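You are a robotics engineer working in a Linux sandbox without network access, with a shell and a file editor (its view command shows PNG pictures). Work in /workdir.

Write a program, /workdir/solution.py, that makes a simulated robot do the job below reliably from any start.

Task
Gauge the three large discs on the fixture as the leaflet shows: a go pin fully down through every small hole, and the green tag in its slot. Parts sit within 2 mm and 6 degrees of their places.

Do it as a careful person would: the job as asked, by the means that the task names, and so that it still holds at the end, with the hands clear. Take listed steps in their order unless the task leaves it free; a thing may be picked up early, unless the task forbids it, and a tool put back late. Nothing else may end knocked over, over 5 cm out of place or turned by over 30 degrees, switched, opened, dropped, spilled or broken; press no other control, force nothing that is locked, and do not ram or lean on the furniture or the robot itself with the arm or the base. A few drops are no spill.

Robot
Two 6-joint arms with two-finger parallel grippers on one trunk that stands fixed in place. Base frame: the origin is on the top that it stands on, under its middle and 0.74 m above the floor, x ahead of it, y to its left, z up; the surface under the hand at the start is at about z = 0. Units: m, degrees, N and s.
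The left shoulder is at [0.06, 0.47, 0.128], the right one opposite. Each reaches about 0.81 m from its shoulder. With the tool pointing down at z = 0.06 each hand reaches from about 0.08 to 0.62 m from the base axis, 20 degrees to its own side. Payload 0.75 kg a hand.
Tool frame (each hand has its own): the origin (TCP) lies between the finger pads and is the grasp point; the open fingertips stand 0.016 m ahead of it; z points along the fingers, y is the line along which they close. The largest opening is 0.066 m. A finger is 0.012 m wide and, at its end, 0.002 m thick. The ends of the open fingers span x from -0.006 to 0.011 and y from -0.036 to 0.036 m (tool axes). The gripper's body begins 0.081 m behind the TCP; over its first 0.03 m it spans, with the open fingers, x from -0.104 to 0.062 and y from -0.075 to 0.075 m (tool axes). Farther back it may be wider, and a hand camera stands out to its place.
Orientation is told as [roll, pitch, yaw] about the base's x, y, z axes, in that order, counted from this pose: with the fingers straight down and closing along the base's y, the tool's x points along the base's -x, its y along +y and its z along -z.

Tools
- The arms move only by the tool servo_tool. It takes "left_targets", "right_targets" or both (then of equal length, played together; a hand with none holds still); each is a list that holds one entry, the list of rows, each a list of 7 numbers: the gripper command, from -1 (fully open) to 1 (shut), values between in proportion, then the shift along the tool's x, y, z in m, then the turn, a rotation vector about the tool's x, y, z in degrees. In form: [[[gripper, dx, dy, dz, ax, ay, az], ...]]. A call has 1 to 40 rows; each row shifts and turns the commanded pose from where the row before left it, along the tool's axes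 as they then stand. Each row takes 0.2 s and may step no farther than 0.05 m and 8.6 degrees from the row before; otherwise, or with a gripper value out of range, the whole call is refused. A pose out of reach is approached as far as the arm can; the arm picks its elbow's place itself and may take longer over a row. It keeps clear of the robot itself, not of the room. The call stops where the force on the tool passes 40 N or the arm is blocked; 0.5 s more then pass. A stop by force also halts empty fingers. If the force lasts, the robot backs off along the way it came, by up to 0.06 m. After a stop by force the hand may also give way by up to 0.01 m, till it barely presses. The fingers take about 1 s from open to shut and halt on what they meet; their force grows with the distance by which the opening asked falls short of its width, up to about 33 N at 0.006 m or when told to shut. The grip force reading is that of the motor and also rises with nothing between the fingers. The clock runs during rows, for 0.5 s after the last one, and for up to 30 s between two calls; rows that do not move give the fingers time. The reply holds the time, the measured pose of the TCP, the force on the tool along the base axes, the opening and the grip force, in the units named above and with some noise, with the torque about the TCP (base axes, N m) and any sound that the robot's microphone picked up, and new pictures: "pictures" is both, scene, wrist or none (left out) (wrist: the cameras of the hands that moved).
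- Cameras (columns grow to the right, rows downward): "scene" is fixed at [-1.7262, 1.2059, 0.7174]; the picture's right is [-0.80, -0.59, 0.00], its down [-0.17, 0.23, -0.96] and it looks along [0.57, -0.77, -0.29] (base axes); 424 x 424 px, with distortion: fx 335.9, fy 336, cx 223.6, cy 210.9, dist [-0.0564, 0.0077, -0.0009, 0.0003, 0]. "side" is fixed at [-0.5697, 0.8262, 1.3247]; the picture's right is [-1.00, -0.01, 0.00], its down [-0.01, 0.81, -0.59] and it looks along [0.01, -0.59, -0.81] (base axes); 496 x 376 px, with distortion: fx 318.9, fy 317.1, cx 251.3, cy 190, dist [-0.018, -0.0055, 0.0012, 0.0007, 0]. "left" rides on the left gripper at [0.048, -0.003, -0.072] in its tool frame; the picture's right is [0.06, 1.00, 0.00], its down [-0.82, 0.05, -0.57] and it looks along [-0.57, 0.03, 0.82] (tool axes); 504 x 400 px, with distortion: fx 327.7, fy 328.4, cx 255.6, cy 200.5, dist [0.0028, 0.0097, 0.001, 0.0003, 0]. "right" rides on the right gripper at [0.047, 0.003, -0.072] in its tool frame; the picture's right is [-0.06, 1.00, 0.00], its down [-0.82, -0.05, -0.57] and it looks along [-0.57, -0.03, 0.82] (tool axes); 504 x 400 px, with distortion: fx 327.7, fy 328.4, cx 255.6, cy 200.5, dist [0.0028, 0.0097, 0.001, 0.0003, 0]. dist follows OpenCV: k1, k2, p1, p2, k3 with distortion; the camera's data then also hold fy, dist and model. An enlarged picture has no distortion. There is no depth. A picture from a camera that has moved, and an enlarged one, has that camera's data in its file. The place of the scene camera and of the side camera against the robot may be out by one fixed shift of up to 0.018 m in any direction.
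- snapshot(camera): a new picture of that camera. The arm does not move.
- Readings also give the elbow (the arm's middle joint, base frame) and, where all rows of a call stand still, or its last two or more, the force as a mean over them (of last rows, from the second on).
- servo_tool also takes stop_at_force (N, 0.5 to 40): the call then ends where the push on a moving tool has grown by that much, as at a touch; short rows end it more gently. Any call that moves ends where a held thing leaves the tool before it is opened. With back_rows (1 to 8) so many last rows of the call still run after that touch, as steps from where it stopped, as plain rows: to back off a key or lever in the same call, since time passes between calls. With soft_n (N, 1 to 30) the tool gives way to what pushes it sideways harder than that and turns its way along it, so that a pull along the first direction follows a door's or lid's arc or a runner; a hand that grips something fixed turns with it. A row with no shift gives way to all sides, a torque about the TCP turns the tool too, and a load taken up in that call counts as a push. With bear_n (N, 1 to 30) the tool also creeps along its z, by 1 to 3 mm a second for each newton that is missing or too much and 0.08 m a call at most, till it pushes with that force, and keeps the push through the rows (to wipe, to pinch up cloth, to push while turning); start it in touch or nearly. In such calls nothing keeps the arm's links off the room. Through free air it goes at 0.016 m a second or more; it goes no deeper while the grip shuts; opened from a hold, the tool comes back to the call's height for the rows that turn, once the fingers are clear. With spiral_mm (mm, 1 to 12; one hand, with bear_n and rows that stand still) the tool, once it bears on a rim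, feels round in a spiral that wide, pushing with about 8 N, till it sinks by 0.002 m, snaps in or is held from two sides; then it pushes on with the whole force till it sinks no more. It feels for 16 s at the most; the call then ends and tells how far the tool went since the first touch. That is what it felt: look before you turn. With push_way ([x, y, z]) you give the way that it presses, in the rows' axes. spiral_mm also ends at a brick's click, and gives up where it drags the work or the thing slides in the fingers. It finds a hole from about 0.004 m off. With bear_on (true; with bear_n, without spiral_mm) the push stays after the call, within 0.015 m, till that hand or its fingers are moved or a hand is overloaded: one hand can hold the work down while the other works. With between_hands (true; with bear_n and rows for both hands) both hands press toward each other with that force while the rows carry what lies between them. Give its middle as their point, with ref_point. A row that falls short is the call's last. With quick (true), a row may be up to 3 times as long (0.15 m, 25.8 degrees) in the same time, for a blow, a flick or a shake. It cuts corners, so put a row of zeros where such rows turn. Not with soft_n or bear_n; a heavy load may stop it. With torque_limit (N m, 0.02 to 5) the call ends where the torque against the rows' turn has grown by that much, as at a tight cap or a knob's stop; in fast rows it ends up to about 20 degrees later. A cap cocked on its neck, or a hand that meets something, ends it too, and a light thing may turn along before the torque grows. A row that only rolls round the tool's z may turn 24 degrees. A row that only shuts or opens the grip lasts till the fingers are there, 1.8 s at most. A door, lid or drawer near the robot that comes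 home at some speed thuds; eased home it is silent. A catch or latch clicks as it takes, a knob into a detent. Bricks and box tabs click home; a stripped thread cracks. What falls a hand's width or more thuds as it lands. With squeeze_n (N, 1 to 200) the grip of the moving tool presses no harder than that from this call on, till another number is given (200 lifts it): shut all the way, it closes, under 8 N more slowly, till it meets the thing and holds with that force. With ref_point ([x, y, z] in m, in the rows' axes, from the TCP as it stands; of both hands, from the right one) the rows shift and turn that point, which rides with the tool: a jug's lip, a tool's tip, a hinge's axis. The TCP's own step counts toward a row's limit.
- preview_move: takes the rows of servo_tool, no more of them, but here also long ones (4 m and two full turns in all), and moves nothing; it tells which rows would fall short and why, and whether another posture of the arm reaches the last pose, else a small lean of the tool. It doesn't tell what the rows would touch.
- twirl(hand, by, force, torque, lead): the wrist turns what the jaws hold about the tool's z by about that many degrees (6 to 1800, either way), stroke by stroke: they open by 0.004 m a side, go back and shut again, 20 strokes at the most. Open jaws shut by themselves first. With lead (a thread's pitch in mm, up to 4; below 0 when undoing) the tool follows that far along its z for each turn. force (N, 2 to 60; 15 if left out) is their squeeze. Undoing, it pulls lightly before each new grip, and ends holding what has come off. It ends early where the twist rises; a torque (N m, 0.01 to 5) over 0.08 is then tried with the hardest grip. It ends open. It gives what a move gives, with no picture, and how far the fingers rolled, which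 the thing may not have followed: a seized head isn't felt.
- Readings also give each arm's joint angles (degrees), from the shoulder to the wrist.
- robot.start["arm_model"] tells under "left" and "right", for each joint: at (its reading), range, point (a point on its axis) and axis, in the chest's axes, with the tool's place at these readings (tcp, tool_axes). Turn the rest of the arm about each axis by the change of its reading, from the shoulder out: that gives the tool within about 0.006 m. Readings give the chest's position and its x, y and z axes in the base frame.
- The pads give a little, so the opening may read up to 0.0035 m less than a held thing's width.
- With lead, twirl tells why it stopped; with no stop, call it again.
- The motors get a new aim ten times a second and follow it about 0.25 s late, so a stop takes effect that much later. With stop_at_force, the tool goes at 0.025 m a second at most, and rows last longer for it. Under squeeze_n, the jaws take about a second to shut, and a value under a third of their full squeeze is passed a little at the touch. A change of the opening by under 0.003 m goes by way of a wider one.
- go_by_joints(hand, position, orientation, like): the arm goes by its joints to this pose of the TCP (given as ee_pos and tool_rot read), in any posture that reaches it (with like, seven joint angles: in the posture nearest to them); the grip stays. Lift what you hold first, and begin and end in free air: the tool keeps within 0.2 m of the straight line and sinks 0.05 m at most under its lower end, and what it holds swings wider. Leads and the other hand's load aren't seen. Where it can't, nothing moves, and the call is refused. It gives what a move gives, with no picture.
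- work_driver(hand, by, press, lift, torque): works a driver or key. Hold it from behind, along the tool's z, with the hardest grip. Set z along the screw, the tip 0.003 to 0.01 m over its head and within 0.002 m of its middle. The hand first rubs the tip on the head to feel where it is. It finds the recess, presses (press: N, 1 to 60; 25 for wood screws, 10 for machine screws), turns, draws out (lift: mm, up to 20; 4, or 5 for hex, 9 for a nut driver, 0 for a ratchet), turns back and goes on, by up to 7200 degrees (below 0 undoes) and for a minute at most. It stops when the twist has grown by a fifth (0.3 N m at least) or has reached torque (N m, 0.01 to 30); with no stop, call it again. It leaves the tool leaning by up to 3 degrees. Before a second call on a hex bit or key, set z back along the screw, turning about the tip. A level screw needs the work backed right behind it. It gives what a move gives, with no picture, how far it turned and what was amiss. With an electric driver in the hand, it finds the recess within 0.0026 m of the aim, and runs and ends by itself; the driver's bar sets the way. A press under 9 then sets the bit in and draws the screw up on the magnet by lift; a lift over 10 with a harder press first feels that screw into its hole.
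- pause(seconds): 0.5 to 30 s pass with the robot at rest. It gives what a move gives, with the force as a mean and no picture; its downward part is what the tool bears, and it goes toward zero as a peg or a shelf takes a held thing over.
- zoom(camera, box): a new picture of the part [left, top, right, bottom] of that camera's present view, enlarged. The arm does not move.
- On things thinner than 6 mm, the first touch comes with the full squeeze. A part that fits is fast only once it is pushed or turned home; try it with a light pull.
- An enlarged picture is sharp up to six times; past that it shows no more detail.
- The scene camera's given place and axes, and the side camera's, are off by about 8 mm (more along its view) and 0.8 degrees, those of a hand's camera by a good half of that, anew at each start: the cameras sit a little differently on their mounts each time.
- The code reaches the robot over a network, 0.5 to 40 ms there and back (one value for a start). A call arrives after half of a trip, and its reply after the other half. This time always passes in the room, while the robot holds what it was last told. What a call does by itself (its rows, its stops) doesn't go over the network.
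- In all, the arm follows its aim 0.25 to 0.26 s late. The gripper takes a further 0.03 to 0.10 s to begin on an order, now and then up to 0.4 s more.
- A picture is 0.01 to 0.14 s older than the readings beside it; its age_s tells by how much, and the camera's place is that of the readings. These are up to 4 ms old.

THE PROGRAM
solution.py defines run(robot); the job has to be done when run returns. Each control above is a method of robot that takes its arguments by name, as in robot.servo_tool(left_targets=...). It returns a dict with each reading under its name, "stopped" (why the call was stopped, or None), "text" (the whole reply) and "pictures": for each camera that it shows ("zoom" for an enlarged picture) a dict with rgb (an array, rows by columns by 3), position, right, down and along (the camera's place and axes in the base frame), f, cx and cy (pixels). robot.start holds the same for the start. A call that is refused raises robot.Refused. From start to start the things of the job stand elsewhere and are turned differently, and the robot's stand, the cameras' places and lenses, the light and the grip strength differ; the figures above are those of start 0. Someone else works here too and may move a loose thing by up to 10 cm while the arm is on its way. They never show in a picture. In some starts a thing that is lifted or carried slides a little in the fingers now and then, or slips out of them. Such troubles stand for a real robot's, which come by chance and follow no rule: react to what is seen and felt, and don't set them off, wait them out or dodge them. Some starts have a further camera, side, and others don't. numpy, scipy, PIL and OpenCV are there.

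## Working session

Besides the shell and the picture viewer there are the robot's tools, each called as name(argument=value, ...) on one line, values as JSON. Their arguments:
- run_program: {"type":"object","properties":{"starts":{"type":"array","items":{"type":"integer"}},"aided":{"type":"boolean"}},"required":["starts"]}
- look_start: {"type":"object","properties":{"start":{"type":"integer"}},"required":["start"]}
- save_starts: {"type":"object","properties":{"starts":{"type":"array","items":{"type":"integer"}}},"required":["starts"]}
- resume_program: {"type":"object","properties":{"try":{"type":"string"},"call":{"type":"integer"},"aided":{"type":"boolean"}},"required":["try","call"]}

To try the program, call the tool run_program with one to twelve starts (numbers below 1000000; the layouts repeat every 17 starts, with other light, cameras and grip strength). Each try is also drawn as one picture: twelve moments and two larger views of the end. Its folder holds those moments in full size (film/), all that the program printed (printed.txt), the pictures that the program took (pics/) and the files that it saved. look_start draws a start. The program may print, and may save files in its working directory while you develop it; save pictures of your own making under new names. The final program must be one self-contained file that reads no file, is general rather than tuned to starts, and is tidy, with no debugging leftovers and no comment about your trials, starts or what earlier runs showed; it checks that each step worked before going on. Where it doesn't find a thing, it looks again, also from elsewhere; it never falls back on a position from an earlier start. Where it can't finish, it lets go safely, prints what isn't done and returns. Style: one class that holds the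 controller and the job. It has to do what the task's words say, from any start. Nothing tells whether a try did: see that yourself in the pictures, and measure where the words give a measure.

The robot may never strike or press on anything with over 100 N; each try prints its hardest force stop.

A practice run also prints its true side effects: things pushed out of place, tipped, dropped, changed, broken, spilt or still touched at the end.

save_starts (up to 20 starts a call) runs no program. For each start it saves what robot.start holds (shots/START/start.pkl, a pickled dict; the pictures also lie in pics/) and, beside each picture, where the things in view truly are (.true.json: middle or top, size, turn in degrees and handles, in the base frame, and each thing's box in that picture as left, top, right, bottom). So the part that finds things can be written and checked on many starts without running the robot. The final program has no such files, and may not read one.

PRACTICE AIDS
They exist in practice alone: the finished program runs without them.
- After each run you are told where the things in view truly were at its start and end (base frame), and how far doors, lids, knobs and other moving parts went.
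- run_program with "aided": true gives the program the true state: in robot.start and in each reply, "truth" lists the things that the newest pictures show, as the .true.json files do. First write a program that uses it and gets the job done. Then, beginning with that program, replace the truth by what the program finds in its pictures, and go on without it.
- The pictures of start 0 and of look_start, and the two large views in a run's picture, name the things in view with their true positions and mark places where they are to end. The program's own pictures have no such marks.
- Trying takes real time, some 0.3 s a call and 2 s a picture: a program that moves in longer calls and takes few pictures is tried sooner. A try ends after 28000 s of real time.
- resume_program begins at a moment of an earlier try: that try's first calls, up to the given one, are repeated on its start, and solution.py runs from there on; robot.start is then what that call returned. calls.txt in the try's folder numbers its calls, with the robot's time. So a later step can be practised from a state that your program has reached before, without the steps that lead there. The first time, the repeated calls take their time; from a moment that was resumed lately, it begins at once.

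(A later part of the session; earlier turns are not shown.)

```bash
cd /workdir && cat src/a_head.py
```

```text
"""Hole check: a disc and three go pins on each nest of the fixture, then the tag in its slot.

Lengths are in mm and angles in degrees; poses are 4 x 4 matrices. All things are found by
laying their outlines over the pictures of the hand cameras. The same pictures tell how far
each arm truly is from its readings.
"""
from types import SimpleNamespace

import cv2
import numpy as np
from numpy.linalg import inv, norm
from scipy.ndimage import gaussian_filter1d, maximum_filter1d
from scipy.spatial.transform import Rotation

HANDS = ("left", "right")
SIDE = {"left": 1.0, "right": -1.0}

# The arm and its hand.
UPPER_ARM, ELBOW_CRANK, FOREARM, HAND = 305.85, 11.227, 300.0, 199.7
JOINT_LOW = np.array([-170.0, -100.0, 35.0, -120.0, 12.0, -168.0])
JOINT_HIGH = np.array([170.0, 66.0, 167.0, 120.0, 122.0, 168.0])
OPEN = 66.0
FINGERTIP = 16.0
PINCH = np.array([2.5, 0.0, 8.0])
GRIPPER_BODY = np.array([(x, y, -81) for x in np.linspace(-104, 62, 13) for y in np.linspace(-75, 75, 11)
                         if abs(x) < 40 or abs(y) < 35] + [(0, 0, -HAND)])

# The parts, each with its origin in the middle of its foot.
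DISC_RADIUS, DISC_HEIGHT, HOLE_CIRCLE, HOLE_RADIUS = 21.9, 5.0, 15.73, 3.04
PIN_LENGTH, SHANK_LENGTH, SHANK_RADIUS, HANDLE_RADIUS = 50.0, 18.0, 2.62, 5.9
TAG_HALF_WIDTH, TAG_HALF_THICK, TAG_HEIGHT = 25.0, 1.1, 56.0

# The three stations: half depth, half width and height of the plate, and the places on it.
PLATES = {"fixture": (42.0, 150.0, 16.7), "rack": (57.5, 57.5, 16.5), "stand": (72.5, 75.0, 9.2)}
NESTS = ((0.0, 110.0), (0.0, 30.0), (0.0, -50.0))
NEST_RADIUS, NEST_TOP, SPIGOT_TOP = 20.75, 32.0, 40.4
SLOT, SLOT_TOP, SLOT_FLOOR = (10.0, -113.0), 34.0, 20.0
PEGS = ((40.0, 40.0), (-35.0, 40.0), (-35.0, -40.0))
PEG_SEAT, PEG_TOP = 23.7, 31.1
TAG_HOLDER, TAG_HOLDER_TOP, TAG_HOLDER_FLOOR = (40.0, -38.0), 22.0, 13.0
RACK_HOLES = tuple((x, y) for x in (-36.0, 0.0, 36.0) for y in (-36.0, 0.0, 36.0))
RACK_FLOOR = 5.0


# ---------------------------------------------------------------- poses and the arm

def pose(shift=(0, 0, 0), turn=(0, 0, 0)):
    """The pose with that origin and that rotation vector."""
    result = np.eye(4)
    result[:3, :3] = Rotation.from_rotvec(np.radians(turn)).as_matrix()
    result[:3, 3] = shift
    return result


def twist(of):
    """Shift and rotation vector of a pose."""
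    return np.r_[of[:3, 3], np.degrees(Rotation.from_matrix(of[:3, :3]).as_rotvec())]


def upright(xy, z=0.0, yaw=0.0):
    return pose((xy[0], xy[1], z), (0, 0, yaw))


def raised(of, by):
    return pose((0, 0, by)) @ of


def carry(by, points):
    return np.asarray(points, float) @ by[:3, :3].T + by[:3, 3]


def wrap(angle, period=360.0):
    return (angle + period / 2) % period - period / 2


def bearing(vector):
    return np.degrees(np.arctan2(vector[1], vector[0]))


def towards(angle):
    return np.array([np.cos(np.radians(angle)), np.sin(np.radians(angle))])


def tilt(of):
    return np.degrees(np.arccos(np.clip(of[2, 2], -1, 1)))


def hand_pose(point, heading, lean):
    """The tool pinching at a point, its fingers leaning from plumb towards a heading."""
    return pose(point, (0, 0, heading)) @ pose(turn=(0, 180 - lean, 0)) @ pose(-PINCH)


def forward(arm, q):
    """The tool's pose at six joint angles."""
    spin = -SIDE[arm.name]
    upper, fore = np.radians([q[1] + ELBOW_CRANK, q[1] + q[2]])
    wrist = (UPPER_ARM * np.sin(upper) + FOREARM * np.sin(fore), 0,
             UPPER_ARM * np.cos(upper) + FOREARM * np.cos(fore))
    hand = np.eye(4)
    hand[:3, :3] = Rotation.from_euler("ZYZ", [spin * q[3], q[4], spin * q[5]], True).as_matrix()
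    hand[:3, 3] = HAND * hand[:3, 2]
    return pose(arm.shoulder, (0, 0, spin * q[0])) @ pose(wrist, (0, q[1] + q[2], 0)) @ hand


def inverse(arm, tool):
    """The six joint angles for a pose of the tool, with the elbow up."""
    spin = -SIDE[arm.name]
    wrist = tool[:3, 3] - HAND * tool[:3, 2] - arm.shoulder
    cosine = (wrist @ wrist - UPPER_ARM ** 2 - FOREARM ** 2) / (2 * UPPER_ARM * FOREARM)
    bend = np.arccos(np.clip(cosine, -1, 1))
    upper = (np.arctan2(norm(wrist[:2]), wrist[2])
             - np.arctan2(FOREARM * np.sin(bend), UPPER_ARM + FOREARM * np.cos(bend)))
    waist, upper, bend = bearing(wrist), np.degrees(upper), np.degrees(bend)
    forearm = Rotation.from_euler("ZY", [waist, upper + bend], True)
    roll, pitch, turn = (forearm.inv() * Rotation.from_matrix(tool[:3, :3])).as_euler("ZYZ", True)
    return np.array([spin * waist, upper - ELBOW_CRANK, bend + ELBOW_CRANK,
                     spin * roll, pitch, spin * turn])


# ---------------------------------------------------------------- outlines of the things
# A shape is a list of edges and a list of convex solids that may hide them. Each row of an
# edge is a point, the way along the edge, the contrast (1: brighter on its left, -1: darker,
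# 0: either) and how far off the model may be there. Each row of a solid is a bounding plane.

def ring(xy, z, radius, contrast=0, slop=0.1, count=None):
    angle = np.linspace(0, 2 * np.pi, count or int(12 + 2.5 * radius), endpoint=False)
    c, s, one = np.cos(angle), np.sin(angle), np.ones_like(angle)
    return np.c_[xy[0] + radius * c, xy[1] + radius * s, z * one, -s, c, 0 * one,
                 contrast * one, slop * one]


def stroke(start, end, contrast=0, slop=0.1, spacing=2.5):
    start, way = np.asarray(start, float), np.subtract(end, start)
    count = max(int(norm(way) / spacing) + 1, 4)
    points = start + np.outer((np.arange(count) + 0.5) / count, way)
    return np.c_[points, np.tile(np.r_[way / norm(way), contrast, slop], (count, 1))]


def frame(xy, z, half_x, half_y, contrast=0, slop=0.1, corner=0.0, spacing=2.5):
    """A level rectangle without its corners."""
    ends = [np.array([xy[0] + i * half_x, xy[1] + j * half_y, z])
            for i, j in ((-1, -1), (1, -1), (1, 1), (-1, 1), (-1, -1))]
    cuts = [corner * (b - a) / norm(b - a) for a, b in zip(ends, ends[1:])]
    return np.vstack([stroke(a + cut, b - cut, contrast, slop, spacing)
                      for a, b, cut in zip(ends, ends[1:], cuts)])


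def rod(eye, radius, low, high, slop):
    """The outline of a cylinder round the z axis. Each end is its z, its radius and the z where its chamfer begins."""
    half = np.degrees(np.arccos(min(radius / norm(eye[:2]), 1.0)))
    sides = [radius * towards(bearing(eye) + sign * half) for sign in (-1, 1)]
    edges = [stroke((*xy, low[2]), (*xy, high[2]), 0, slop, 1.5) for xy in sides]
    for z, end_radius, shoulder in (low, high):
        outer, inner = ring((0, 0), shoulder, radius, 0, 1.5 * slop, 28), ring((0, 0), z, end_radius, 0, 1.5 * slop, 28)
        out, sight = outer[:, :2] / radius, eye - outer[:, :3]
        sideways = (out * sight[:, :2]).sum(1)
        endways = np.sign(z - shoulder) * sight[:, 2]
        chamfer_seen = sideways * abs(z - shoulder) + endways * (radius - end_radius) > 0
        edges += [outer[chamfer_seen != (sideways > 0)], inner[chamfer_seen != (endways > 0)]]
    return edges


def drum(xy, low, high, radius):
    sides = [(*towards(a), 0, -radius - towards(a) @ xy) for a in range(0, 360, 20)]
    return np.array(sides + [(0, 0, -1, low), (0, 0, 1, -high)])


def block(xy, low, high, half_x, half_y):
    return np.array([(1, 0, 0, -xy[0] - half_x), (-1, 0, 0, xy[0] - half_x),
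                     (0, 1, 0, -xy[1] - half_y), (0, -1, 0, xy[1] - half_y),
                     (0, 0, -1, low), (0, 0, 1, -high)], float)


def hole_places(xy=(0.0, 0.0)):
    return [np.add(xy, HOLE_CIRCLE * towards(angle)) for angle in (120, 0, 240)]


def disc_shape(eye):
    edges = [ring((0, 0), DISC_HEIGHT - 0.15, DISC_RADIUS - 0.15, 0, 0.2),
             ring((0, 0), DISC_HEIGHT, 8.92, -1, 0.05)]
    edges += [ring(xy, DISC_HEIGHT, HOLE_RADIUS, 0, 0.05) for xy in hole_places()]
    return edges, [drum((0, 0), 0, DISC_HEIGHT, DISC_RADIUS)]


def pin_shape(eye):
    edges = rod(eye, SHANK_RADIUS, (0, 1.3, 2), (SHANK_LENGTH + 2, 1, SHANK_LENGTH), 0.06)
    edges += rod(eye, HANDLE_RADIUS, (SHANK_LENGTH, 4.6, SHANK_LENGTH + 1.3), (PIN_LENGTH, 5.2, PIN_LENGTH - 0.7), 0.12)
    return edges, [drum((0, 0), SHANK_LENGTH + 1.3, PIN_LENGTH - 0.7, HANDLE_RADIUS),
                   drum((0, 0), 2, SHANK_LENGTH, SHANK_RADIUS)]


def tag_shape(eye):
    near_x, near_y = np.copysign([TAG_HALF_THICK, TAG_HALF_WIDTH], eye[:2])
    edges = [frame((0, 0), z, TAG_HALF_THICK, TAG_HALF_WIDTH, 0, 0.15, 0.3, 5) for z in (0, TAG_HEIGHT)]
    edges += [stroke((*xy, 1), (*xy, TAG_HEIGHT - 1), 0, 0.15, 5) for xy in ((near_x, -near_y), (-near_x, near_y))]
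    return edges, [block((0, 0), 0, TAG_HEIGHT, TAG_HALF_THICK, TAG_HALF_WIDTH)]


PART_SHAPES = {"disc": disc_shape, "pin": pin_shape, "tag": tag_shape}


def station_shape(name):
    half_x, half_y, top = PLATES[name]
    edges = [frame((0, 0), top, half_x, half_y, 0 if name == "fixture" else 1, 0.25, 4)]
    solids = [block((0, 0), 0, top, half_x, half_y)]
    if name == "fixture":
        for xy in NESTS:
            edges += [ring(xy, NEST_TOP, NEST_RADIUS, 1, 0.12), ring(xy, SPIGOT_TOP, 4.25, 0, 0.2)]
            edges += [ring(hole, NEST_TOP, 2.8, -1) for hole in hole_places(xy)]
            solids += [drum(xy, top, NEST_TOP, NEST_RADIUS), drum(xy, top, SPIGOT_TOP, 6)]
        edges += [frame(SLOT, SLOT_TOP, 9, 31, 1, 0.25, 3), frame(SLOT, SLOT_TOP, 1.55, 25.6, -1, 0.25)]
        solids.append(block(SLOT, top, SLOT_TOP, 9, 31))
    elif name == "stand":
        for xy in PEGS:
            edges.append(ring(xy, PEG_TOP, 4.25))
            solids += [drum(xy, top, PEG_SEAT, 12), drum(xy, top, PEG_TOP, 5)]
        edges.append(frame(TAG_HOLDER, TAG_HOLDER_TOP, 9, 31, 0, 0.3, 3))
        solids.append(block(TAG_HOLDER, top, TAG_HOLDER_TOP, 9, 31))
    else:
        edges += [ring(xy, top + 0.3, 3.3, -1, 0.15) for xy in RACK_HOLES]
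    if name != "fixture":
        edges.append(frame((0, 0), 0.3, half_x, half_y, 0, 0.4, 4))
    return edges, solids


def placed(shape, at):
    edges = [np.c_[carry(at, e[:, :3]), e[:, 3:6] @ at[:3, :3].T, e[:, 6:]] for e in shape[0]]
    return edges, [solid @ inv(at) for solid in shape[1]]


def finger_outline(opening, side):
    """Corners of a finger's outline as the hand camera sees it, in the tool's frame."""
    y = opening / 2 - 0.075
    corners = np.array([(17.2, y + 22.1, -29), (8.53, y + 1.6, FINGERTIP), (8.53, y, FINGERTIP),
                        (-1.47, y, FINGERTIP), (-21.4, y + 5.6, -39)])
    return corners * (1, side, 1)


def hand_points(opening):
    """Points on the outside of the fingers and of the gripper's body, in the tool's frame."""
    tip = np.array([(x, y, FINGERTIP) for x in (-1.5, 3.5, 8.5) for y in (0, 2)])
    root = np.array([(x, y, -45) for x in (-23, 0, 20) for y in (6, 29)])
    finger = np.linspace(tip, root, 8).reshape(-1, 3) + (0, opening / 2, 0)
    return np.vstack([finger, finger * (1, -1, 1), GRIPPER_BODY])


def gaps(points, solids):
    """How far each solid is from the nearest of the points; below 0 where one lies inside it."""
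    starts = np.cumsum([0] + [len(solid) for solid in solids[:-1]])
    planes = np.vstack(solids)
    return np.maximum.reduceat(planes[:, :3] @ points.T + planes[:, 3:], starts).min(1)


def crowding(points, solids):
    """A cost that passes 1 where a point touches a solid."""
    return np.exp(-gaps(points, solids) / 2.5).sum()


# ---------------------------------------------------------------- pictures

def make_view(picture):
    rgb = np.asarray(picture["rgb"], np.float32)
    return SimpleNamespace(
        rgb=cv2.GaussianBlur(rgb, (0, 0), 0.6), free=np.ones(rgb.shape[:2], np.uint8),
        focal=np.array([picture["f"], picture.get("fy", picture["f"])]),
        centre=np.array([picture["cx"], picture["cy"]]), dist=picture.get("dist", np.zeros(5)))


def project(view, points):
    """Pixels of points given in the camera's frame."""
    x, y = np.moveaxis(points[..., :2] / np.maximum(points[..., 2:], 1.0), -1, 0)
    k1, k2, p1, p2, _ = view.dist
    r2 = np.minimum(x * x + y * y, 1.5)
    near = r2 < 1.5
    scale = 1 + k1 * r2 + k2 * r2 * r2
    bent = np.stack([x * scale + near * (2 * p1 * x * y + p2 * (r2 + 2 * x * x)),
                     y * scale + near * (2 * p2 * x * y + p1 * (r2 + 2 * y * y))], -1)
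    return np.clip(view.centre + view.focal * bent, -2e4, 2e4)


def sample(image, pixels, border=cv2.BORDER_CONSTANT):
    """Values of an image at a grid or a list of pixels."""
    grid = np.asarray(pixels, np.float32)
    values = cv2.remap(image, grid.reshape(len(grid), -1, 2), None, cv2.INTER_LINEAR, None, border)
    return values.reshape(grid.shape[:-1] + image.shape[2:])


def cover(view, corners):
    """Mark a polygon, given in the camera's frame, and a margin round it as not free."""
    polygon = [project(view, corners).round().astype(np.int32)]
    cv2.fillPoly(view.free, polygon, 0)
    cv2.polylines(view.free, polygon, True, 0, int(4 + view.focal[0] / 100))


def unhidden(points, eye, solids):
    """Which points the eye sees past the solids."""
    seen = np.ones(len(points), bool)
    for solid in solids:
        at_eye = solid[:, :3] @ eye + solid[:, 3] + 0.25
        rate = (points - eye) @ solid[:, :3].T
        rate[np.abs(rate) < 1e-9] = 1e-9
        crossing = -at_eye / rate
        enters = np.where(rate < 0, crossing, 0).max(1)
        leaves = np.where(rate > 0, crossing, 1).min(1)
        seen &= enters >= np.minimum(leaves, 1)
    return seen


def visible_edges(view, edges, at):
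    """The rows of edges that lie in the free part of a view, their pixels and left normals."""
    points = carry(at, edges[:, :3])
    pixels = project(view, points)
    along = project(view, carry(at, edges[:, :3] + 0.1 * edges[:, 3:6])) - pixels
    length = norm(along, axis=1) + 1e-9
    size = np.array(view.free.shape[::-1])
    keep = np.all((pixels > 3) & (pixels < size - 4), 1) & (points[:, 2] > 15)
    keep &= length * points[:, 2] / view.focal[0] > 0.015
    if keep.any():
        keep &= sample(view.free, pixels) > 0
    normals = along[:, ::-1] * (1, -1) / length[:, None]
    return edges[keep], pixels[keep], normals[keep]


def edges_across(view, pixels, normals, contrast, reach):
    """Offsets and strengths of the four clearest steps in colour along each normal."""
    steps = np.arange(-np.ceil(reach) - 3, np.ceil(reach) + 3.1, 0.5)
    line = pixels[:, None] + steps[:, None] * normals[:, None]
    aside = normals[:, None, ::-1] * (1, -1)
    colour = sum(sample(view.rgb, line + k * aside, cv2.BORDER_REPLICATE) for k in (-1, 0, 1)) / 3
    slope = 2 * gaussian_filter1d(colour, 1.4, axis=1, order=1)
    strength = norm(slope, axis=2) / np.sqrt(3)
    before, after = np.roll(strength, 1, 1), np.roll(strength, -1, 1)
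    peak = (strength > before) & (strength >= after) & (np.abs(steps) <= reach + 1)
    peak &= (strength > 1.8) & (strength > 0.3 * maximum_filter1d(strength, 21, axis=1))
    peak &= (contrast[:, None] * slope.sum(2) >= 0) & (sample(view.free, line) > 0)
    offsets = steps + 0.25 * (before - after) / np.minimum(before + after - 2 * strength, -1e-6)
    best = np.argsort(-strength * peak, axis=1)[:, :4]
    return np.take_along_axis(offsets * peak, best, 1), np.take_along_axis(strength * peak, best, 1)


def slide_onto(view, shape, at, reach):
    """Shift a shape across the view, by up to reach pixels, to where most edges lie under it.

    Gives a score from 0 to 1 and the pose."""
    edges = np.vstack(shape[0])
    edges = edges[unhidden(edges[:, :3], inv(at)[:3, 3], shape[1])]
    edges, pixels, normals = visible_edges(view, edges, at)
    if len(edges) < 10:
        return 0.0, at
    soft = cv2.GaussianBlur(view.rgb, (0, 0), 1.6)
    across, down = (cv2.Sobel(soft, -1, *order, scale=0.125) * view.free[..., None]
                    for order in ((1, 0), (0, 1)))
    depth = carry(at, edges[:, :3])[:, 2]
    ticks = np.arange(-(reach // 2), reach // 2 + 1) * 2.0
    shifts = np.stack(np.meshgrid(ticks, ticks), -1).reshape(-1, 2)
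    grid = pixels[:, None] + shifts * (np.median(depth) / depth)[:, None, None]
    gx, gy = sample(across, grid), sample(down, grid)
    nx, ny = normals.astype(np.float32).T[:, :, None, None]
    slope, skew = gx * nx + gy * ny, gx * ny - gy * nx
    strength = np.maximum(norm(slope, axis=2) - norm(skew, axis=2), 0)
    strength *= edges[:, 6:7] * slope.sum(2) >= 0
    score = (strength / (strength + 6)).sum(0) * (1 - 0.1 * (norm(shifts, axis=1) / reach) ** 2)
    shift = shifts[score.argmax()] * np.median(depth) / view.focal
    return score.max() / (len(edges) + 10), pose((*shift, 0)) @ at


def fit_shape(views, shape, at, doubt, pivot=np.eye(4), reaches=(8, 4, 2), expected=None):
    """Refine the pose of a shape in the camera's frame so that its edges lie on those seen.

    doubt is how far it may be from the expected pose, along and about the pivot's axes.
    Gives the pose, its covariance at the pivot, and the number and share of edges that fit.
    """
    all_edges = np.vstack(shape[0])
    expected = at if expected is None else expected
    prior = np.diag(1.0 / np.square(doubt))
    for reach in reaches:
        in_sight = all_edges[unhidden(all_edges[:, :3], inv(at)[:3, 3], shape[1])]
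        nudged = [at @ pivot @ pose(d[:3], d[3:]) @ inv(pivot) for d in 0.01 * np.eye(6)]
        found = []
        for view in views:
            edges, pixels, normals = visible_edges(view, in_sight, at)
            if len(edges) == 0:
                continue
            span = reach * np.sqrt(view.focal[0] / 330)
            rates = [((project(view, carry(p, edges[:, :3])) - pixels) * normals).sum(1) / 0.01
                     for p in nudged]
            blur = np.hypot(0.35, edges[:, 7] * view.focal[0] / carry(at, edges[:, :3])[:, 2])
            found.append((*edges_across(view, pixels, normals, edges[:, 6], span),
                          np.transpose(rates), blur, np.full(len(edges), span)))
        if sum(len(item[0]) for item in found) < 12:
            return SimpleNamespace(pose=at, covariance=inv(prior), count=0, misses=0, share=0.0, surprise=0.0)
        offsets, strength, rates, blur, span = (np.concatenate(c) for c in zip(*found))
        so_far = twist(inv(pivot) @ inv(expected) @ at @ pivot)
        step = np.zeros(6)
        for share in (0.5, 0.4, 0.3, 0.2, 0.15, 0.1):
            width = np.hypot(blur, share * span)[:, None]
            miss = offsets - (rates @ step)[:, None]
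            weight = strength / (strength + 4) * np.exp(-0.25 * (miss / width) ** 2)
            weight /= (weight.sum(1, keepdims=True) + 0.15) * 3 * width ** 2
            information = rates.T @ (rates * weight.sum(1)[:, None]) + prior
            step = np.linalg.solve(information, rates.T @ (weight * offsets).sum(1) - prior @ so_far)
        at = at @ pivot @ pose(step[:3], step[3:]) @ inv(pivot)
    fits = ((np.abs(offsets - (rates @ step)[:, None]) < 2 * blur[:, None]) & (strength > 0)).any(1)
    return SimpleNamespace(pose=at, covariance=inv(information), count=fits.sum(), misses=(~fits).sum(),
                           share=fits.mean(), surprise=np.square((so_far + step) / doubt).sum())


def merit(fit):
    """How strongly the edges speak for a fit, less how unlikely its pose was."""
    return fit.count - 2 * fit.misses - 1.5 * fit.surprise


def plate_candidates(view, camera, name, around):
    """Likely poses of a station's plate: patches of its size and shade that the bench surrounds."""
    half_x, half_y, top = PLATES[name]
    cell = 3.0
    ticks = np.arange(-130, 131) * cell
    xs, ys = np.meshgrid(around[0] + ticks, around[1] + ticks)
    pixels = project(view, carry(inv(camera), np.stack([xs, ys, np.full_like(xs, top)], -1)))
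    known = sample(view.free, pixels) > 0
    colour = sample(cv2.GaussianBlur(view.rgb, (0, 0), 1.0), pixels) + 1
    red, green, blue = np.moveaxis(colour, -1, 0)
    bench = known & (blue > 1.45 * red) & (blue > 1.1 * green)
    if bench.sum() < 100:
        return []
    pale = green > np.median(green[bench])
    match = np.where(pale == (name != "fixture"), 1.0, 0.3 if name == "fixture" else -0.3)
    inside = (known * np.where(bench, -1.0, match)).astype(np.float32)
    outside = (known * np.where(bench, 0.5, -2.0)).astype(np.float32)
    reach = int(np.hypot(half_x + 18, half_y + 18) / cell) + 1
    u, v = np.meshgrid(*[np.arange(-reach, reach + 1) * cell] * 2)
    found = []
    for yaw in range(-90, 90, 4):
        c, s = towards(yaw)
        beyond = np.maximum(np.abs(c * u + s * v) - half_x, np.abs(c * v - s * u) - half_y)
        plate, border = np.float32(beyond < 0), np.float32((beyond > 3) & (beyond < 18))
        score = (cv2.filter2D(inside, -1, plate) + cv2.filter2D(outside, -1, border)) / plate.sum()
        peaks = (score == cv2.dilate(score, np.ones((25, 25)))) & (score > 0.35)
        found += [(s, x, y, yaw) for s, x, y in zip(score[peaks], xs[peaks], ys[peaks])]
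    kept = []
    for _, x, y, yaw in sorted(found, reverse=True):
        if len(kept) < 3 and all(np.hypot(x - k[0], y - k[1]) > 60 for k in kept):
            kept.append((x, y, yaw))
    turns = range(0, 360, 180 if name == "fixture" else 90)
    return [upright((x, y), 0, yaw + turn) for x, y, yaw in kept for turn in turns]
```

```bash
cd /workdir && sed -n 1,420p src/b_job.py
```

```text
# ---------------------------------------------------------------- the job

# How each part is handled: the point pinched, the part's width there, the openings before the
# pick and after letting go, the lean liked best, the turn after which it looks the same again,
# how deep it sits in its seat, and how far over the grip the fingers are clear of it.
STYLES = {
    "disc": SimpleNamespace(height=5.5, back=0.0, width=2 * DISC_RADIUS, opening=62.0, release=56.0,
                            lean=5, period=120, depth=SPIGOT_TOP - NEST_TOP, clear=18.0, play=2.0, push=12.0),
    "pin": SimpleNamespace(height=36.0, back=0.0, width=2 * HANDLE_RADIUS, opening=26.0, release=20.0,
                           lean=25, period=10, depth=SHANK_LENGTH, clear=32.0, play=0.3, push=9.0),
    "tag": SimpleNamespace(height=36.0, back=16.0, width=2 * TAG_HALF_THICK, opening=24.0, release=10.0,
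                           lean=20, period=180, depth=SLOT_TOP - SLOT_FLOOR, clear=36.0, play=0.03, push=9.0),
}
DETOUR = np.array([-0.6, -1.6, -1.2, 1.2, -1.2, 1.2])
WOBBLE = np.array([1.2, 1.2, 1.2, 0.5, 0.5, 0.5])
CLEAR_HEIGHT = 90.0
BEARING_FORCE = 10.5
DISC_TURNS = [pose(turn=(0, 0, turn)) for turn in range(0, 120, 10)]
SLIPS = sorted(((turn, slide) for turn in range(-30, 31, 6) for slide in range(-4, 13, 4)), key=norm)
HEIGHTS = [pose((0, 0, height)) for height in (0, 4, 8, 13)]
SEARCH_POINTS = {"stand": ((190, 300), (80, 280), (300, 320), (280, 440), (200, 180)),
                 "rack": ((200, -290), (80, -280), (310, -300), (280, -440), (200, -180)),
                 "fixture": ((210, 0), (130, 0), (290, 0), (210, 90), (210, -90))}


def read_pose(reading, hand):
    tool = pose(1000 * np.array(reading[hand + "_ee_pos"]))
    tool[:3, :3] = Rotation.from_euler("xyz", reading[hand + "_tool_rot"], True).as_matrix() * (-1, 1, -1)
    return tool


def cheapest(options):
    return min(options, key=lambda option: option[0], default=(np.inf, None))


class GaugeJob:
    """Controls the arms, one at a time, and does the job.

    Each arm has a Kalman filter. Its state is the errors of the six joints, of the shoulder's
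    place (3) and of the hand's pose (6), then place and turn of each station as that arm sees it.
    """

    def __init__(self, robot):
        self.robot, self.reading = robot, robot.start
        spread = np.r_[[2.5] * 6, [5.0] * 3, WOBBLE, [100.0] * 9]
        self.arms = left, right = [
            SimpleNamespace(name=hand, shoulder=np.array([60, SIDE[hand] * 470, 128.0]), state=np.zeros(24),
                            doubt=np.diag(spread ** 2), aim=read_pose(robot.start, hand), trim=np.zeros(6),
                            opening=OPEN, mount=None, held=None, gripped=None) for hand in HANDS]
        self.arm = left
        self.stations = self.fixture, self.rack, self.stand = [
            SimpleNamespace(name=name, states=np.arange(3) + 15 + 3 * index) for index, name in enumerate(PLATES)]
        self.parts = []
        for peg, nest in zip(PEGS, NESTS):
            self.add_part("disc", left, self.stand, upright(peg, PEG_SEAT), upright(nest, NEST_TOP))
            for hole in hole_places(nest):
                self.add_part("pin", right, self.rack, upright(RACK_HOLES[len(self.every("pin"))], RACK_FLOOR),
                              upright(hole, NEST_TOP + DISC_HEIGHT - SHANK_LENGTH))
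        self.add_part("tag", left, self.stand, upright(TAG_HOLDER, TAG_HOLDER_FLOOR), upright(SLOT, SLOT_FLOOR))

    def add_part(self, kind, arm, home, at, seat):
        """Note a part, in the order of the job. Its pose is in the frame of its home: a station or an arm."""
        self.parts.append(SimpleNamespace(
            name=f"{kind} {len(self.every(kind)) + 1}", kind=kind, style=STYLES[kind], arm=arm, home=home,
            pose=at, seat=seat, turn_known=False, astray=False, tries=0, stalls=[]))

    def every(self, kind):
        return [part for part in self.parts if part.kind == kind]

    # ------------------------------------------------------------ where things truly are

    def joints(self):
        return inverse(self.arm, read_pose(self.reading, self.arm.name))

    def tool(self, state=None):
        error = self.arm.state if state is None else state
        return pose(error[6:9]) @ forward(self.arm, self.joints() + error[:6]) @ pose(error[9:12], error[12:15])

    def joints_for(self, tool):
        """The joint readings at which the tool truly has that pose."""
        error = self.arm.state
        return inverse(self.arm, pose(-error[6:9]) @ tool @ inv(pose(error[9:12], error[12:15]))) - error[:6]

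    def camera(self, state=None):
        return self.tool(state) @ self.arm.mount

    def place_of(self, station, state=None):
        x, y, yaw = (self.arm.state if state is None else state)[station.states]
        return upright((x, y), 0, yaw)

    def pose_of(self, part):
        return (self.tool() if part.home is self.arm else self.place_of(part.home)) @ part.pose

    def width(self):
        return 1000 * self.reading[self.arm.name + "_gripper_width"]

    def bearing_force(self):
        """How hard the hand seems to press down; friction alone makes it up to 6 N."""
        return self.reading[self.arm.name + "_force"][2]

    def forget(self, travel):
        """The farther the arm has moved, the less the last picture tells about its error."""
        arm, kept = self.arm, np.exp(-(travel + 2.0) / 150)
        joints, local = np.arange(6), np.arange(9, 15)
        arm.state[local] *= kept
        arm.doubt[local] *= kept
        arm.doubt[:, local] *= kept
        arm.doubt[local, local] += (1 - kept ** 2) * WOBBLE ** 2
        arm.doubt[joints, joints] += (1 - kept) * 0.05 ** 2

    def learn(self, station, fit, pivot):
        """Kalman step: take in the pose at which the hand camera has seen a station."""
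        def miss(state):
            return twist(inv(fit.pose @ pivot) @ inv(self.camera(state)) @ self.place_of(station, state) @ pivot)
        arm, state = self.arm, self.arm.state
        if station is not self.fixture:
            arm.doubt[station.states, station.states] += 3.0 ** 2
        noise = fit.covariance + np.diag([0.05] * 3 + [0.08] * 3) ** 2
        for _ in range(3):
            error = miss(state)
            rates = np.transpose([(miss(state + nudge) - error) / 0.01 for nudge in 0.01 * np.eye(len(state))])
            gain = arm.doubt @ rates.T @ inv(rates @ arm.doubt @ rates.T + noise)
            state = arm.state - gain @ (error + rates @ (arm.state - state))
        rest = np.eye(len(state)) - gain @ rates
        arm.state, arm.doubt = state, rest @ arm.doubt @ rest.T + gain @ noise @ gain.T

    def obstacles(self, without):
        """The solids of all stations and of the parts on them, but for one part."""
        shapes = [placed(station_shape(station.name), self.place_of(station)) for station in self.stations]
        shapes += [placed(PART_SHAPES[part.kind](np.full(3, 100.0)), self.pose_of(part)) for part in self.parts
                   if part is not without and any(part.home is station for station in self.stations)]
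        return [solid for shape in shapes for solid in shape[1]]

    def strain(self, tool):
        """A cost that passes 1 where a joint is at its limit or the hand at the robot's pole or foot."""
        q = self.joints_for(tool) + self.arm.trim
        aim = forward(self.arm, q)
        from_pole = norm(carry(aim, GRIPPER_BODY)[:, :2], axis=1).min() - 35
        over_foot = carry(aim, [(0, 33, -50), (0, -33, -50), (-33, 0, -50)]) - self.arm.shoulder - (0, 0, 30)
        from_foot = norm(np.maximum(over_foot, (-np.inf, -np.inf, 0)), axis=1).min() - 134
        return np.exp(-np.r_[(q - JOINT_LOW) / 6, (JOINT_HIGH - q) / 6, from_pole / 10, from_foot / 10]).sum()

    # ------------------------------------------------------------ moving

    def drive(self, aims):
        """Play one row for each commanded pose. Tells whether all were played out."""
        arm = self.arm
        for first in range(0, len(aims), 40):
            rows, before = [], read_pose(self.reading, arm.name)
            for aim in aims[first:first + 40]:
                step = twist(inv(arm.aim) @ aim)
                shift, turn = step[:3].round(1), step[3:].round(2)
                arm.aim = arm.aim @ pose(shift, turn)
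                rows.append(np.r_[1 - 2 * arm.opening / OPEN, shift / 1000, turn].tolist())
            self.reading = self.robot.servo_tool(**{arm.name + "_targets": [rows]})
            after = read_pose(self.reading, arm.name)
            self.forget(norm(twist(inv(before) @ after) * (1, 1, 1, 3, 3, 3)))
            if self.reading["stopped"] or "out of reach" in self.reading["text"]:
                arm.aim = after
                return False
        return True

    def glide(self, aims, pace=35.0, rest=1):
        """Go through commanded poses in straight lines."""
        path = [self.arm.aim]
        for aim in aims:
            start = path[-1]
            step = twist(inv(start) @ aim)
            count = int(max(norm(step[:3]) / pace, norm(step[3:]) / 8)) + 1
            path += [start @ pose(*np.split(step * (k + 1) / count, 2)) for k in range(count)]
        return self.drive(path[1:] + path[-1:] * rest)

    def move(self, *tools):
        return self.glide([forward(self.arm, self.joints_for(tool) + self.arm.trim) for tool in tools])

    def travel(self, goal):
        """Go to a pose over the top of all things, with the wrist turning the way its joints allow."""
        lowest = np.vstack([hand_points(OPEN)] + ([self.arm.held.pose[:3, 3]] if self.arm.held else []))
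        ends = [raised(end, max(CLEAR_HEIGHT - carry(end, lowest)[:, 2].min(), 0)) for end in (self.tool(), goal)]
        joints = np.linspace(*map(self.joints_for, ends), 6)[1:-1]
        between = [forward(self.arm, q + self.arm.state[:6]) for q in joints]
        for tool, point in zip(between, np.linspace(ends[0][:3, 3], ends[1][:3, 3], 6)[1:]):
            tool[:3, 3] = point
        return self.move(ends[0], *between, ends[1], goal)

    def settle(self, goal, within, point=PINCH, tries=8):
        """Land on a pose until a point of the tool is within (level, upright, turn) of its place.

        Every joint arrives from the same side each time, so that its friction repeats.
        Tells whether the way was free."""
        arm = self.arm
        for attempt in range(tries):
            tool = self.tool()
            off = carry(tool, point) - carry(goal, point)
            errors = np.array([norm(off[:2]), abs(off[2]), norm(twist(inv(goal) @ tool)[3:])])
            if np.all(errors < np.array(within) * (1 + attempt / tries)):
                break
            q = self.joints_for(goal)
            aims = [forward(arm, q + arm.trim + share * DETOUR) for share in (0.5, 1, 1, 0.66, 0.33, 0)]
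            if not self.glide(aims) or self.bearing_force() > BEARING_FORCE:
                return False
            arm.trim = np.clip(arm.trim + max(0.8 / (attempt + 1), 0.35) * (q - self.joints()), -3, 3)
        return True

    def ease(self, goal, point=PINCH, stride=8.0, push=BEARING_FORCE):
        """Bring a point of the tool straight up or down to a goal, in steps that put its drift right.

        The steps shorten as the hand begins to bear, and end at that push. Gives the height over the goal."""
        arm, off = self.arm, goal - carry(self.tool(), point)
        way, aims = np.sign(off[2]), []
        if way > 0:
            # Friction changes sides when the arm begins to rise; take that up before it moves.
            q, lever = inverse(arm, arm.aim), norm(goal[:2] - arm.shoulder[:2])
            q[[1, 2, 4]] = (self.joints() + arm.trim)[[1, 2, 4]] + (-0.15 - lever / 310, -0.8, 0.25)
            aims = [forward(arm, q)]
        for _ in range(int(1.5 * abs(off[2]) / stride) + 4):
            length = min(way * off[2] + 1, stride * np.clip((push - self.bearing_force()) / 4.5, 0.3, 1))
            step = pose(np.r_[np.clip(0.5 * off[:2], -3, 3), way * length])
            played = self.glide(aims + [step @ (aims or [arm.aim])[0]], pace=5, rest=0)
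            aims, off = [], goal - carry(self.tool(), point)
            if not played or way * off[2] < 1 or self.bearing_force() > push:
                break
        return -off[2]

    def rise(self, by):
        self.ease(carry(self.tool(), PINCH) + (0, 0, by))

    def set_fingers(self, opening):
        self.arm.opening = opening
        self.drive([self.arm.aim] * 2)

    def park(self):
        side = SIDE[self.arm.name]
        for _ in range(3):
            if self.travel(hand_pose((215, side * 410, 190), -side * 30, 0)):
                break

    def change_to(self, arm):
        if arm is not self.arm:
            self.park()
            self.holds()
            self.arm = arm

    # ------------------------------------------------------------ looking

    def fit_mount(self):
        """Find from the outline of the open fingers how the camera sits on the hand."""
        arm = self.arm
        picture = self.robot.snapshot(camera=arm.name)["pictures"][arm.name]
        told = pose(1000 * np.array(picture["position"]))
        told[:3, :3] = Rotation.from_matrix(np.c_[picture["right"], picture["down"], picture["along"]]).as_matrix()
        told = inv(read_pose(self.reading, arm.name)) @ told
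        outlines = [finger_outline(self.width(), side) for side in (1, -1)]
        shape = [stroke(a, b, 0, 0.02, 1.0) for corners in outlines for a, b in zip(corners, corners[1:])], []
        view = make_view(picture)
        starts = [slide_onto(view, shape, raised(inv(told), depth), 40)[1] for depth in range(-12, 13, 6)]
        fit = max((fit_shape([view], shape, at, [6, 6, 8, 0.5, 0.5, 0.5], told, (10, 5, 3, 2), inv(told))
                   for at in starts), key=lambda fit: fit.share)
        arm.mount = inv(fit.pose)
        return fit.share > 0.8

    def views(self, focus=None, radius=32.0):
        """The hand camera's picture and, with a point to focus on, an enlarged one round it."""
        arm = self.arm
        views = [make_view(self.robot.snapshot(camera=arm.name)["pictures"][arm.name])]
        if focus is not None:
            point = carry(inv(self.camera()), focus)
            size = np.array(views[0].free.shape[::-1])
            half = size * np.clip(radius * views[0].focal[0] / max(point[2], 1) / size[0], 0.1, 0.4)
            middle = np.clip(project(views[0], point), half, size - half)
            box = np.r_[middle - half, middle + half].round().astype(int).tolist()
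            views.append(make_view(self.robot.zoom(camera=arm.name, box=box)["pictures"]["zoom"]))
        for view in views:
            for side in (1, -1):
                corners = finger_outline(self.width(), side)
                corners = np.vstack([corners, corners[-1] + (-25, 0, -25), corners[-1] + (-25, side * 90, -25),
                                     corners[0] + (5, side * 50, 0)])
                cover(view, carry(inv(arm.mount), corners))
        return views

    def part_shape(self, part, at):
        edges, solids = PART_SHAPES[part.kind](inv(at)[:3, 3])
        return edges[:2] if part.kind == "disc" and not part.turn_known else edges, solids

    def scene(self, station, at, without=None):
        """The shape of a station with its parts; what the hand holds, or lies astray, may hide it."""
        edges, solids = station_shape(station.name)
        for part in self.parts:
            if part is not without and part.home is station:
                shape = placed(self.part_shape(part, at @ part.pose), part.pose)
                edges, solids = edges + ([] if part.astray else shape[0]), solids + shape[1]
            elif part is not without and part is self.arm.held:
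                seen = inv(self.arm.mount) @ part.pose
                solids += [solid - (0, 0, 0, 1.2) for solid in placed(self.part_shape(part, seen), inv(at) @ seen)[1]]
        return edges, solids

    def fit_station(self, station, views, at, reach):
        """Fit a station from a first guess. Gives the fit and the pivot of its covariance."""
        if reach:
            at = slide_onto(views[0], self.scene(station, at), at, reach)[1]
        pivot = inv(at) @ inv(self.arm.mount) @ pose((0, 0, 30))
        doubt = [8.0] * 3 + [4.0] * 3 if reach else [3.0] * 3 + [1.2] * 3
        rough = fit_shape(views[:1], self.scene(station, at), at, doubt, pivot, (12, 8, 4) if reach else (8, 4)).pose
        return fit_shape(views, self.scene(station, rough), rough, doubt, pivot, (3, 2), at), pivot

    def track(self, station, views):
        """Find a station near where it is expected and learn from that."""
        at = inv(self.camera()) @ self.place_of(station)
        fit, pivot = max((self.fit_station(station, views, at, reach) for reach in (0, 40)),
                         key=lambda found: found[0].count * found[0].share)
        if fit.share < 0.62 or fit.count < 50:
            return False
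        self.learn(station, fit, pivot)
        return True

    def viewpoint(self, target, distance):
        """A comfortable pose from which the hand camera sees a point between and over the fingertips."""
        radial, options = bearing(target - self.arm.shoulder), []
        for lean in range(-30, 35, 5):
            for askew in range(-60, 61, 20):
                tool = hand_pose((0, 0, 0), radial + askew, lean)
                tool = pose(target - carry(tool @ self.arm.mount, (0, -0.15 * distance, distance))) @ tool
                outside = max(tool[0, 3] - max(target[0], 240), abs(tool[1, 3]) - 560, 0)
                options.append((self.strain(tool) + lean / 100 + abs(askew) / 500 + outside / 100, tool))
        return cheapest(options)[1]

    def stand_off(self, tool, point, height):
        """The pose that much higher from which the hand camera sees a point in the same direction."""
        way = (tool @ self.arm.mount)[:3, 3] - point
        return pose(np.r_[way[:2] / max(way[2], 0.7 * norm(way[:2])), 1] * height) @ tool

    def find(self, station):
        """Search the bench for a station. One that was seen before can't have turned far."""
        known = self.arm.state[station.states]
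        points = [tuple(known[:2])] * int(known.any()) + list(SEARCH_POINTS[station.name])
        while points:
            xy = points.pop(0)
            self.travel(self.viewpoint(np.r_[xy, 15.0], 310))
            views, camera = self.views(), self.camera()
            guesses = [guess for guess in plate_candidates(views[0], camera, station.name, xy)
                       if not known.any() or abs(wrap(bearing(guess[:, 0]) - known[2])) <= 45]
            fits = [self.fit_station(station, views, inv(camera) @ guess, 24) for guess in guesses]
            if not fits:
                continue
            fit, pivot = max(fits, key=lambda found: found[0].count * found[0].share)
            place = camera @ fit.pose
            if fit.share > 0.62 and fit.count > 180 and tilt(place) < 12:
                self.arm.state[station.states] = (*place[:2, 3], bearing(place[:, 0]))
                self.arm.doubt[station.states, station.states] += 100.0 ** 2
                self.learn(station, fit, pivot)
                for arm in self.arms:
                    if station is not self.fixture or not arm.state[station.states].any():
                        arm.state[station.states] = self.arm.state[station.states]
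                return
            if norm(guesses[0][:2, 3] - xy) > 30 and isinstance(xy, tuple):
                points.insert(0, guesses[0][:2, 3])
        raise RuntimeError(f"the {station.name} was not found")

    def measure(self, part, views, changes):
        """Measure how a part sits on its station, trying these changes of its pose. Tells if it is there."""
        station = inv(self.camera()) @ self.place_of(part.home)
        solids, fits = self.scene(part.home, station, part)[1], []
        for change in changes:
            guess = part.pose @ change
            edges, own = PART_SHAPES[part.kind](inv(station @ guess)[:3, 3])
            fits.append(fit_shape(views, (edges, own + [solid @ guess for solid in solids]), station @ guess,
                                  [0.4, 0.4, 1, 1, 1, 6 if part.kind == "disc" else 1], reaches=(5, 3, 2)))
        fit = max(fits, key=lambda fit: fit.share + 0.08 * (fit is fits[0]))
        if fit.share > 0.55:
            part.pose, part.turn_known = inv(station) @ fit.pose, True
        return fit.share > 0.55

    def fit_held(self, views):
        """Measure how the held part sits in the fingers: as it was gripped, or pivoted, or slid along its axis."""
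        arm, part, fits = self.arm, self.arm.held, []
        pinch = pose(PINCH, (0, bearing(arm.gripped[[2, 0], 2]), 0))
        play = part.style.play
        for turn, slide in SLIPS:
            pivot = inv(arm.gripped) @ pinch @ pose((0, 0, slide))
            at = expected = inv(arm.mount) @ pinch @ pose(turn=(0, turn, 0)) @ inv(pivot)
            doubt = [0.5 + abs(turn) / 40, play / 3, 3 if slide else 0.5, play, 4 if part.stalls or slide else 1.5, play]
            for used, reaches in ((views[:1], (8, 4)), (views, (4, 2))):
                fit = fit_shape(used, self.part_shape(part, at), at, doubt, pivot, reaches, expected)
                at = fit.pose
            fits.append((-merit(fit) + abs(turn) / 3 + 8 * bool(slide) + 8 * bool(turn), fit))
            if len(fits) == 1 and fit.surprise < 3 and fit.misses <= 0.1 * fit.count:
                break
        fit = cheapest(fits)[1]
        if fit.misses > 0.5 * fit.count:
            return False
        part.pose = arm.mount @ fit.pose
        if fit is not fits[0][1]:
            arm.gripped = part.pose
        return True

    # ------------------------------------------------------------ handling the parts

    def best_turn(self, part, in_hand, solids):
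        """The cost and the pose of a part's seat, turned as suits the arm when the part is held so."""
        options, fixture, hand = [], self.place_of(self.fixture), hand_points(part.style.release)
        for turn in range(0, 360, part.style.period):
            seat = part.seat @ pose(turn=(0, 0, turn))
            tool = fixture @ seat @ inv(in_hand)
            liked = (bearing(tool[:3, 3] - self.arm.shoulder) - SIDE[self.arm.name] * 90) / 2
            askew = wrap(bearing(tool[:, 1]) - 90 - liked)
            if abs(askew) <= 90:
                options.append((self.strain(tool) + self.strain(raised(tool, 60)) + (askew / 80) ** 2
                                + crowding(carry(tool, hand), solids), seat))
        return cheapest(options)

    def plan_grip(self, part):
        """The cost and the tool's pose, in the part's frame, of the grip that suits both pick and seat."""
        style, source, solids, options = part.style, self.pose_of(part), self.obstacles(part), []
        hand = hand_points(style.opening)
        for lean in range(-20, 50, 5):
            placing = None
            for heading in ((-90, 90) if part.kind == "tag" else range(-180, 180, 10)):
                grip = hand_pose((*(-style.back * towards(heading)), style.height), heading, lean)
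```

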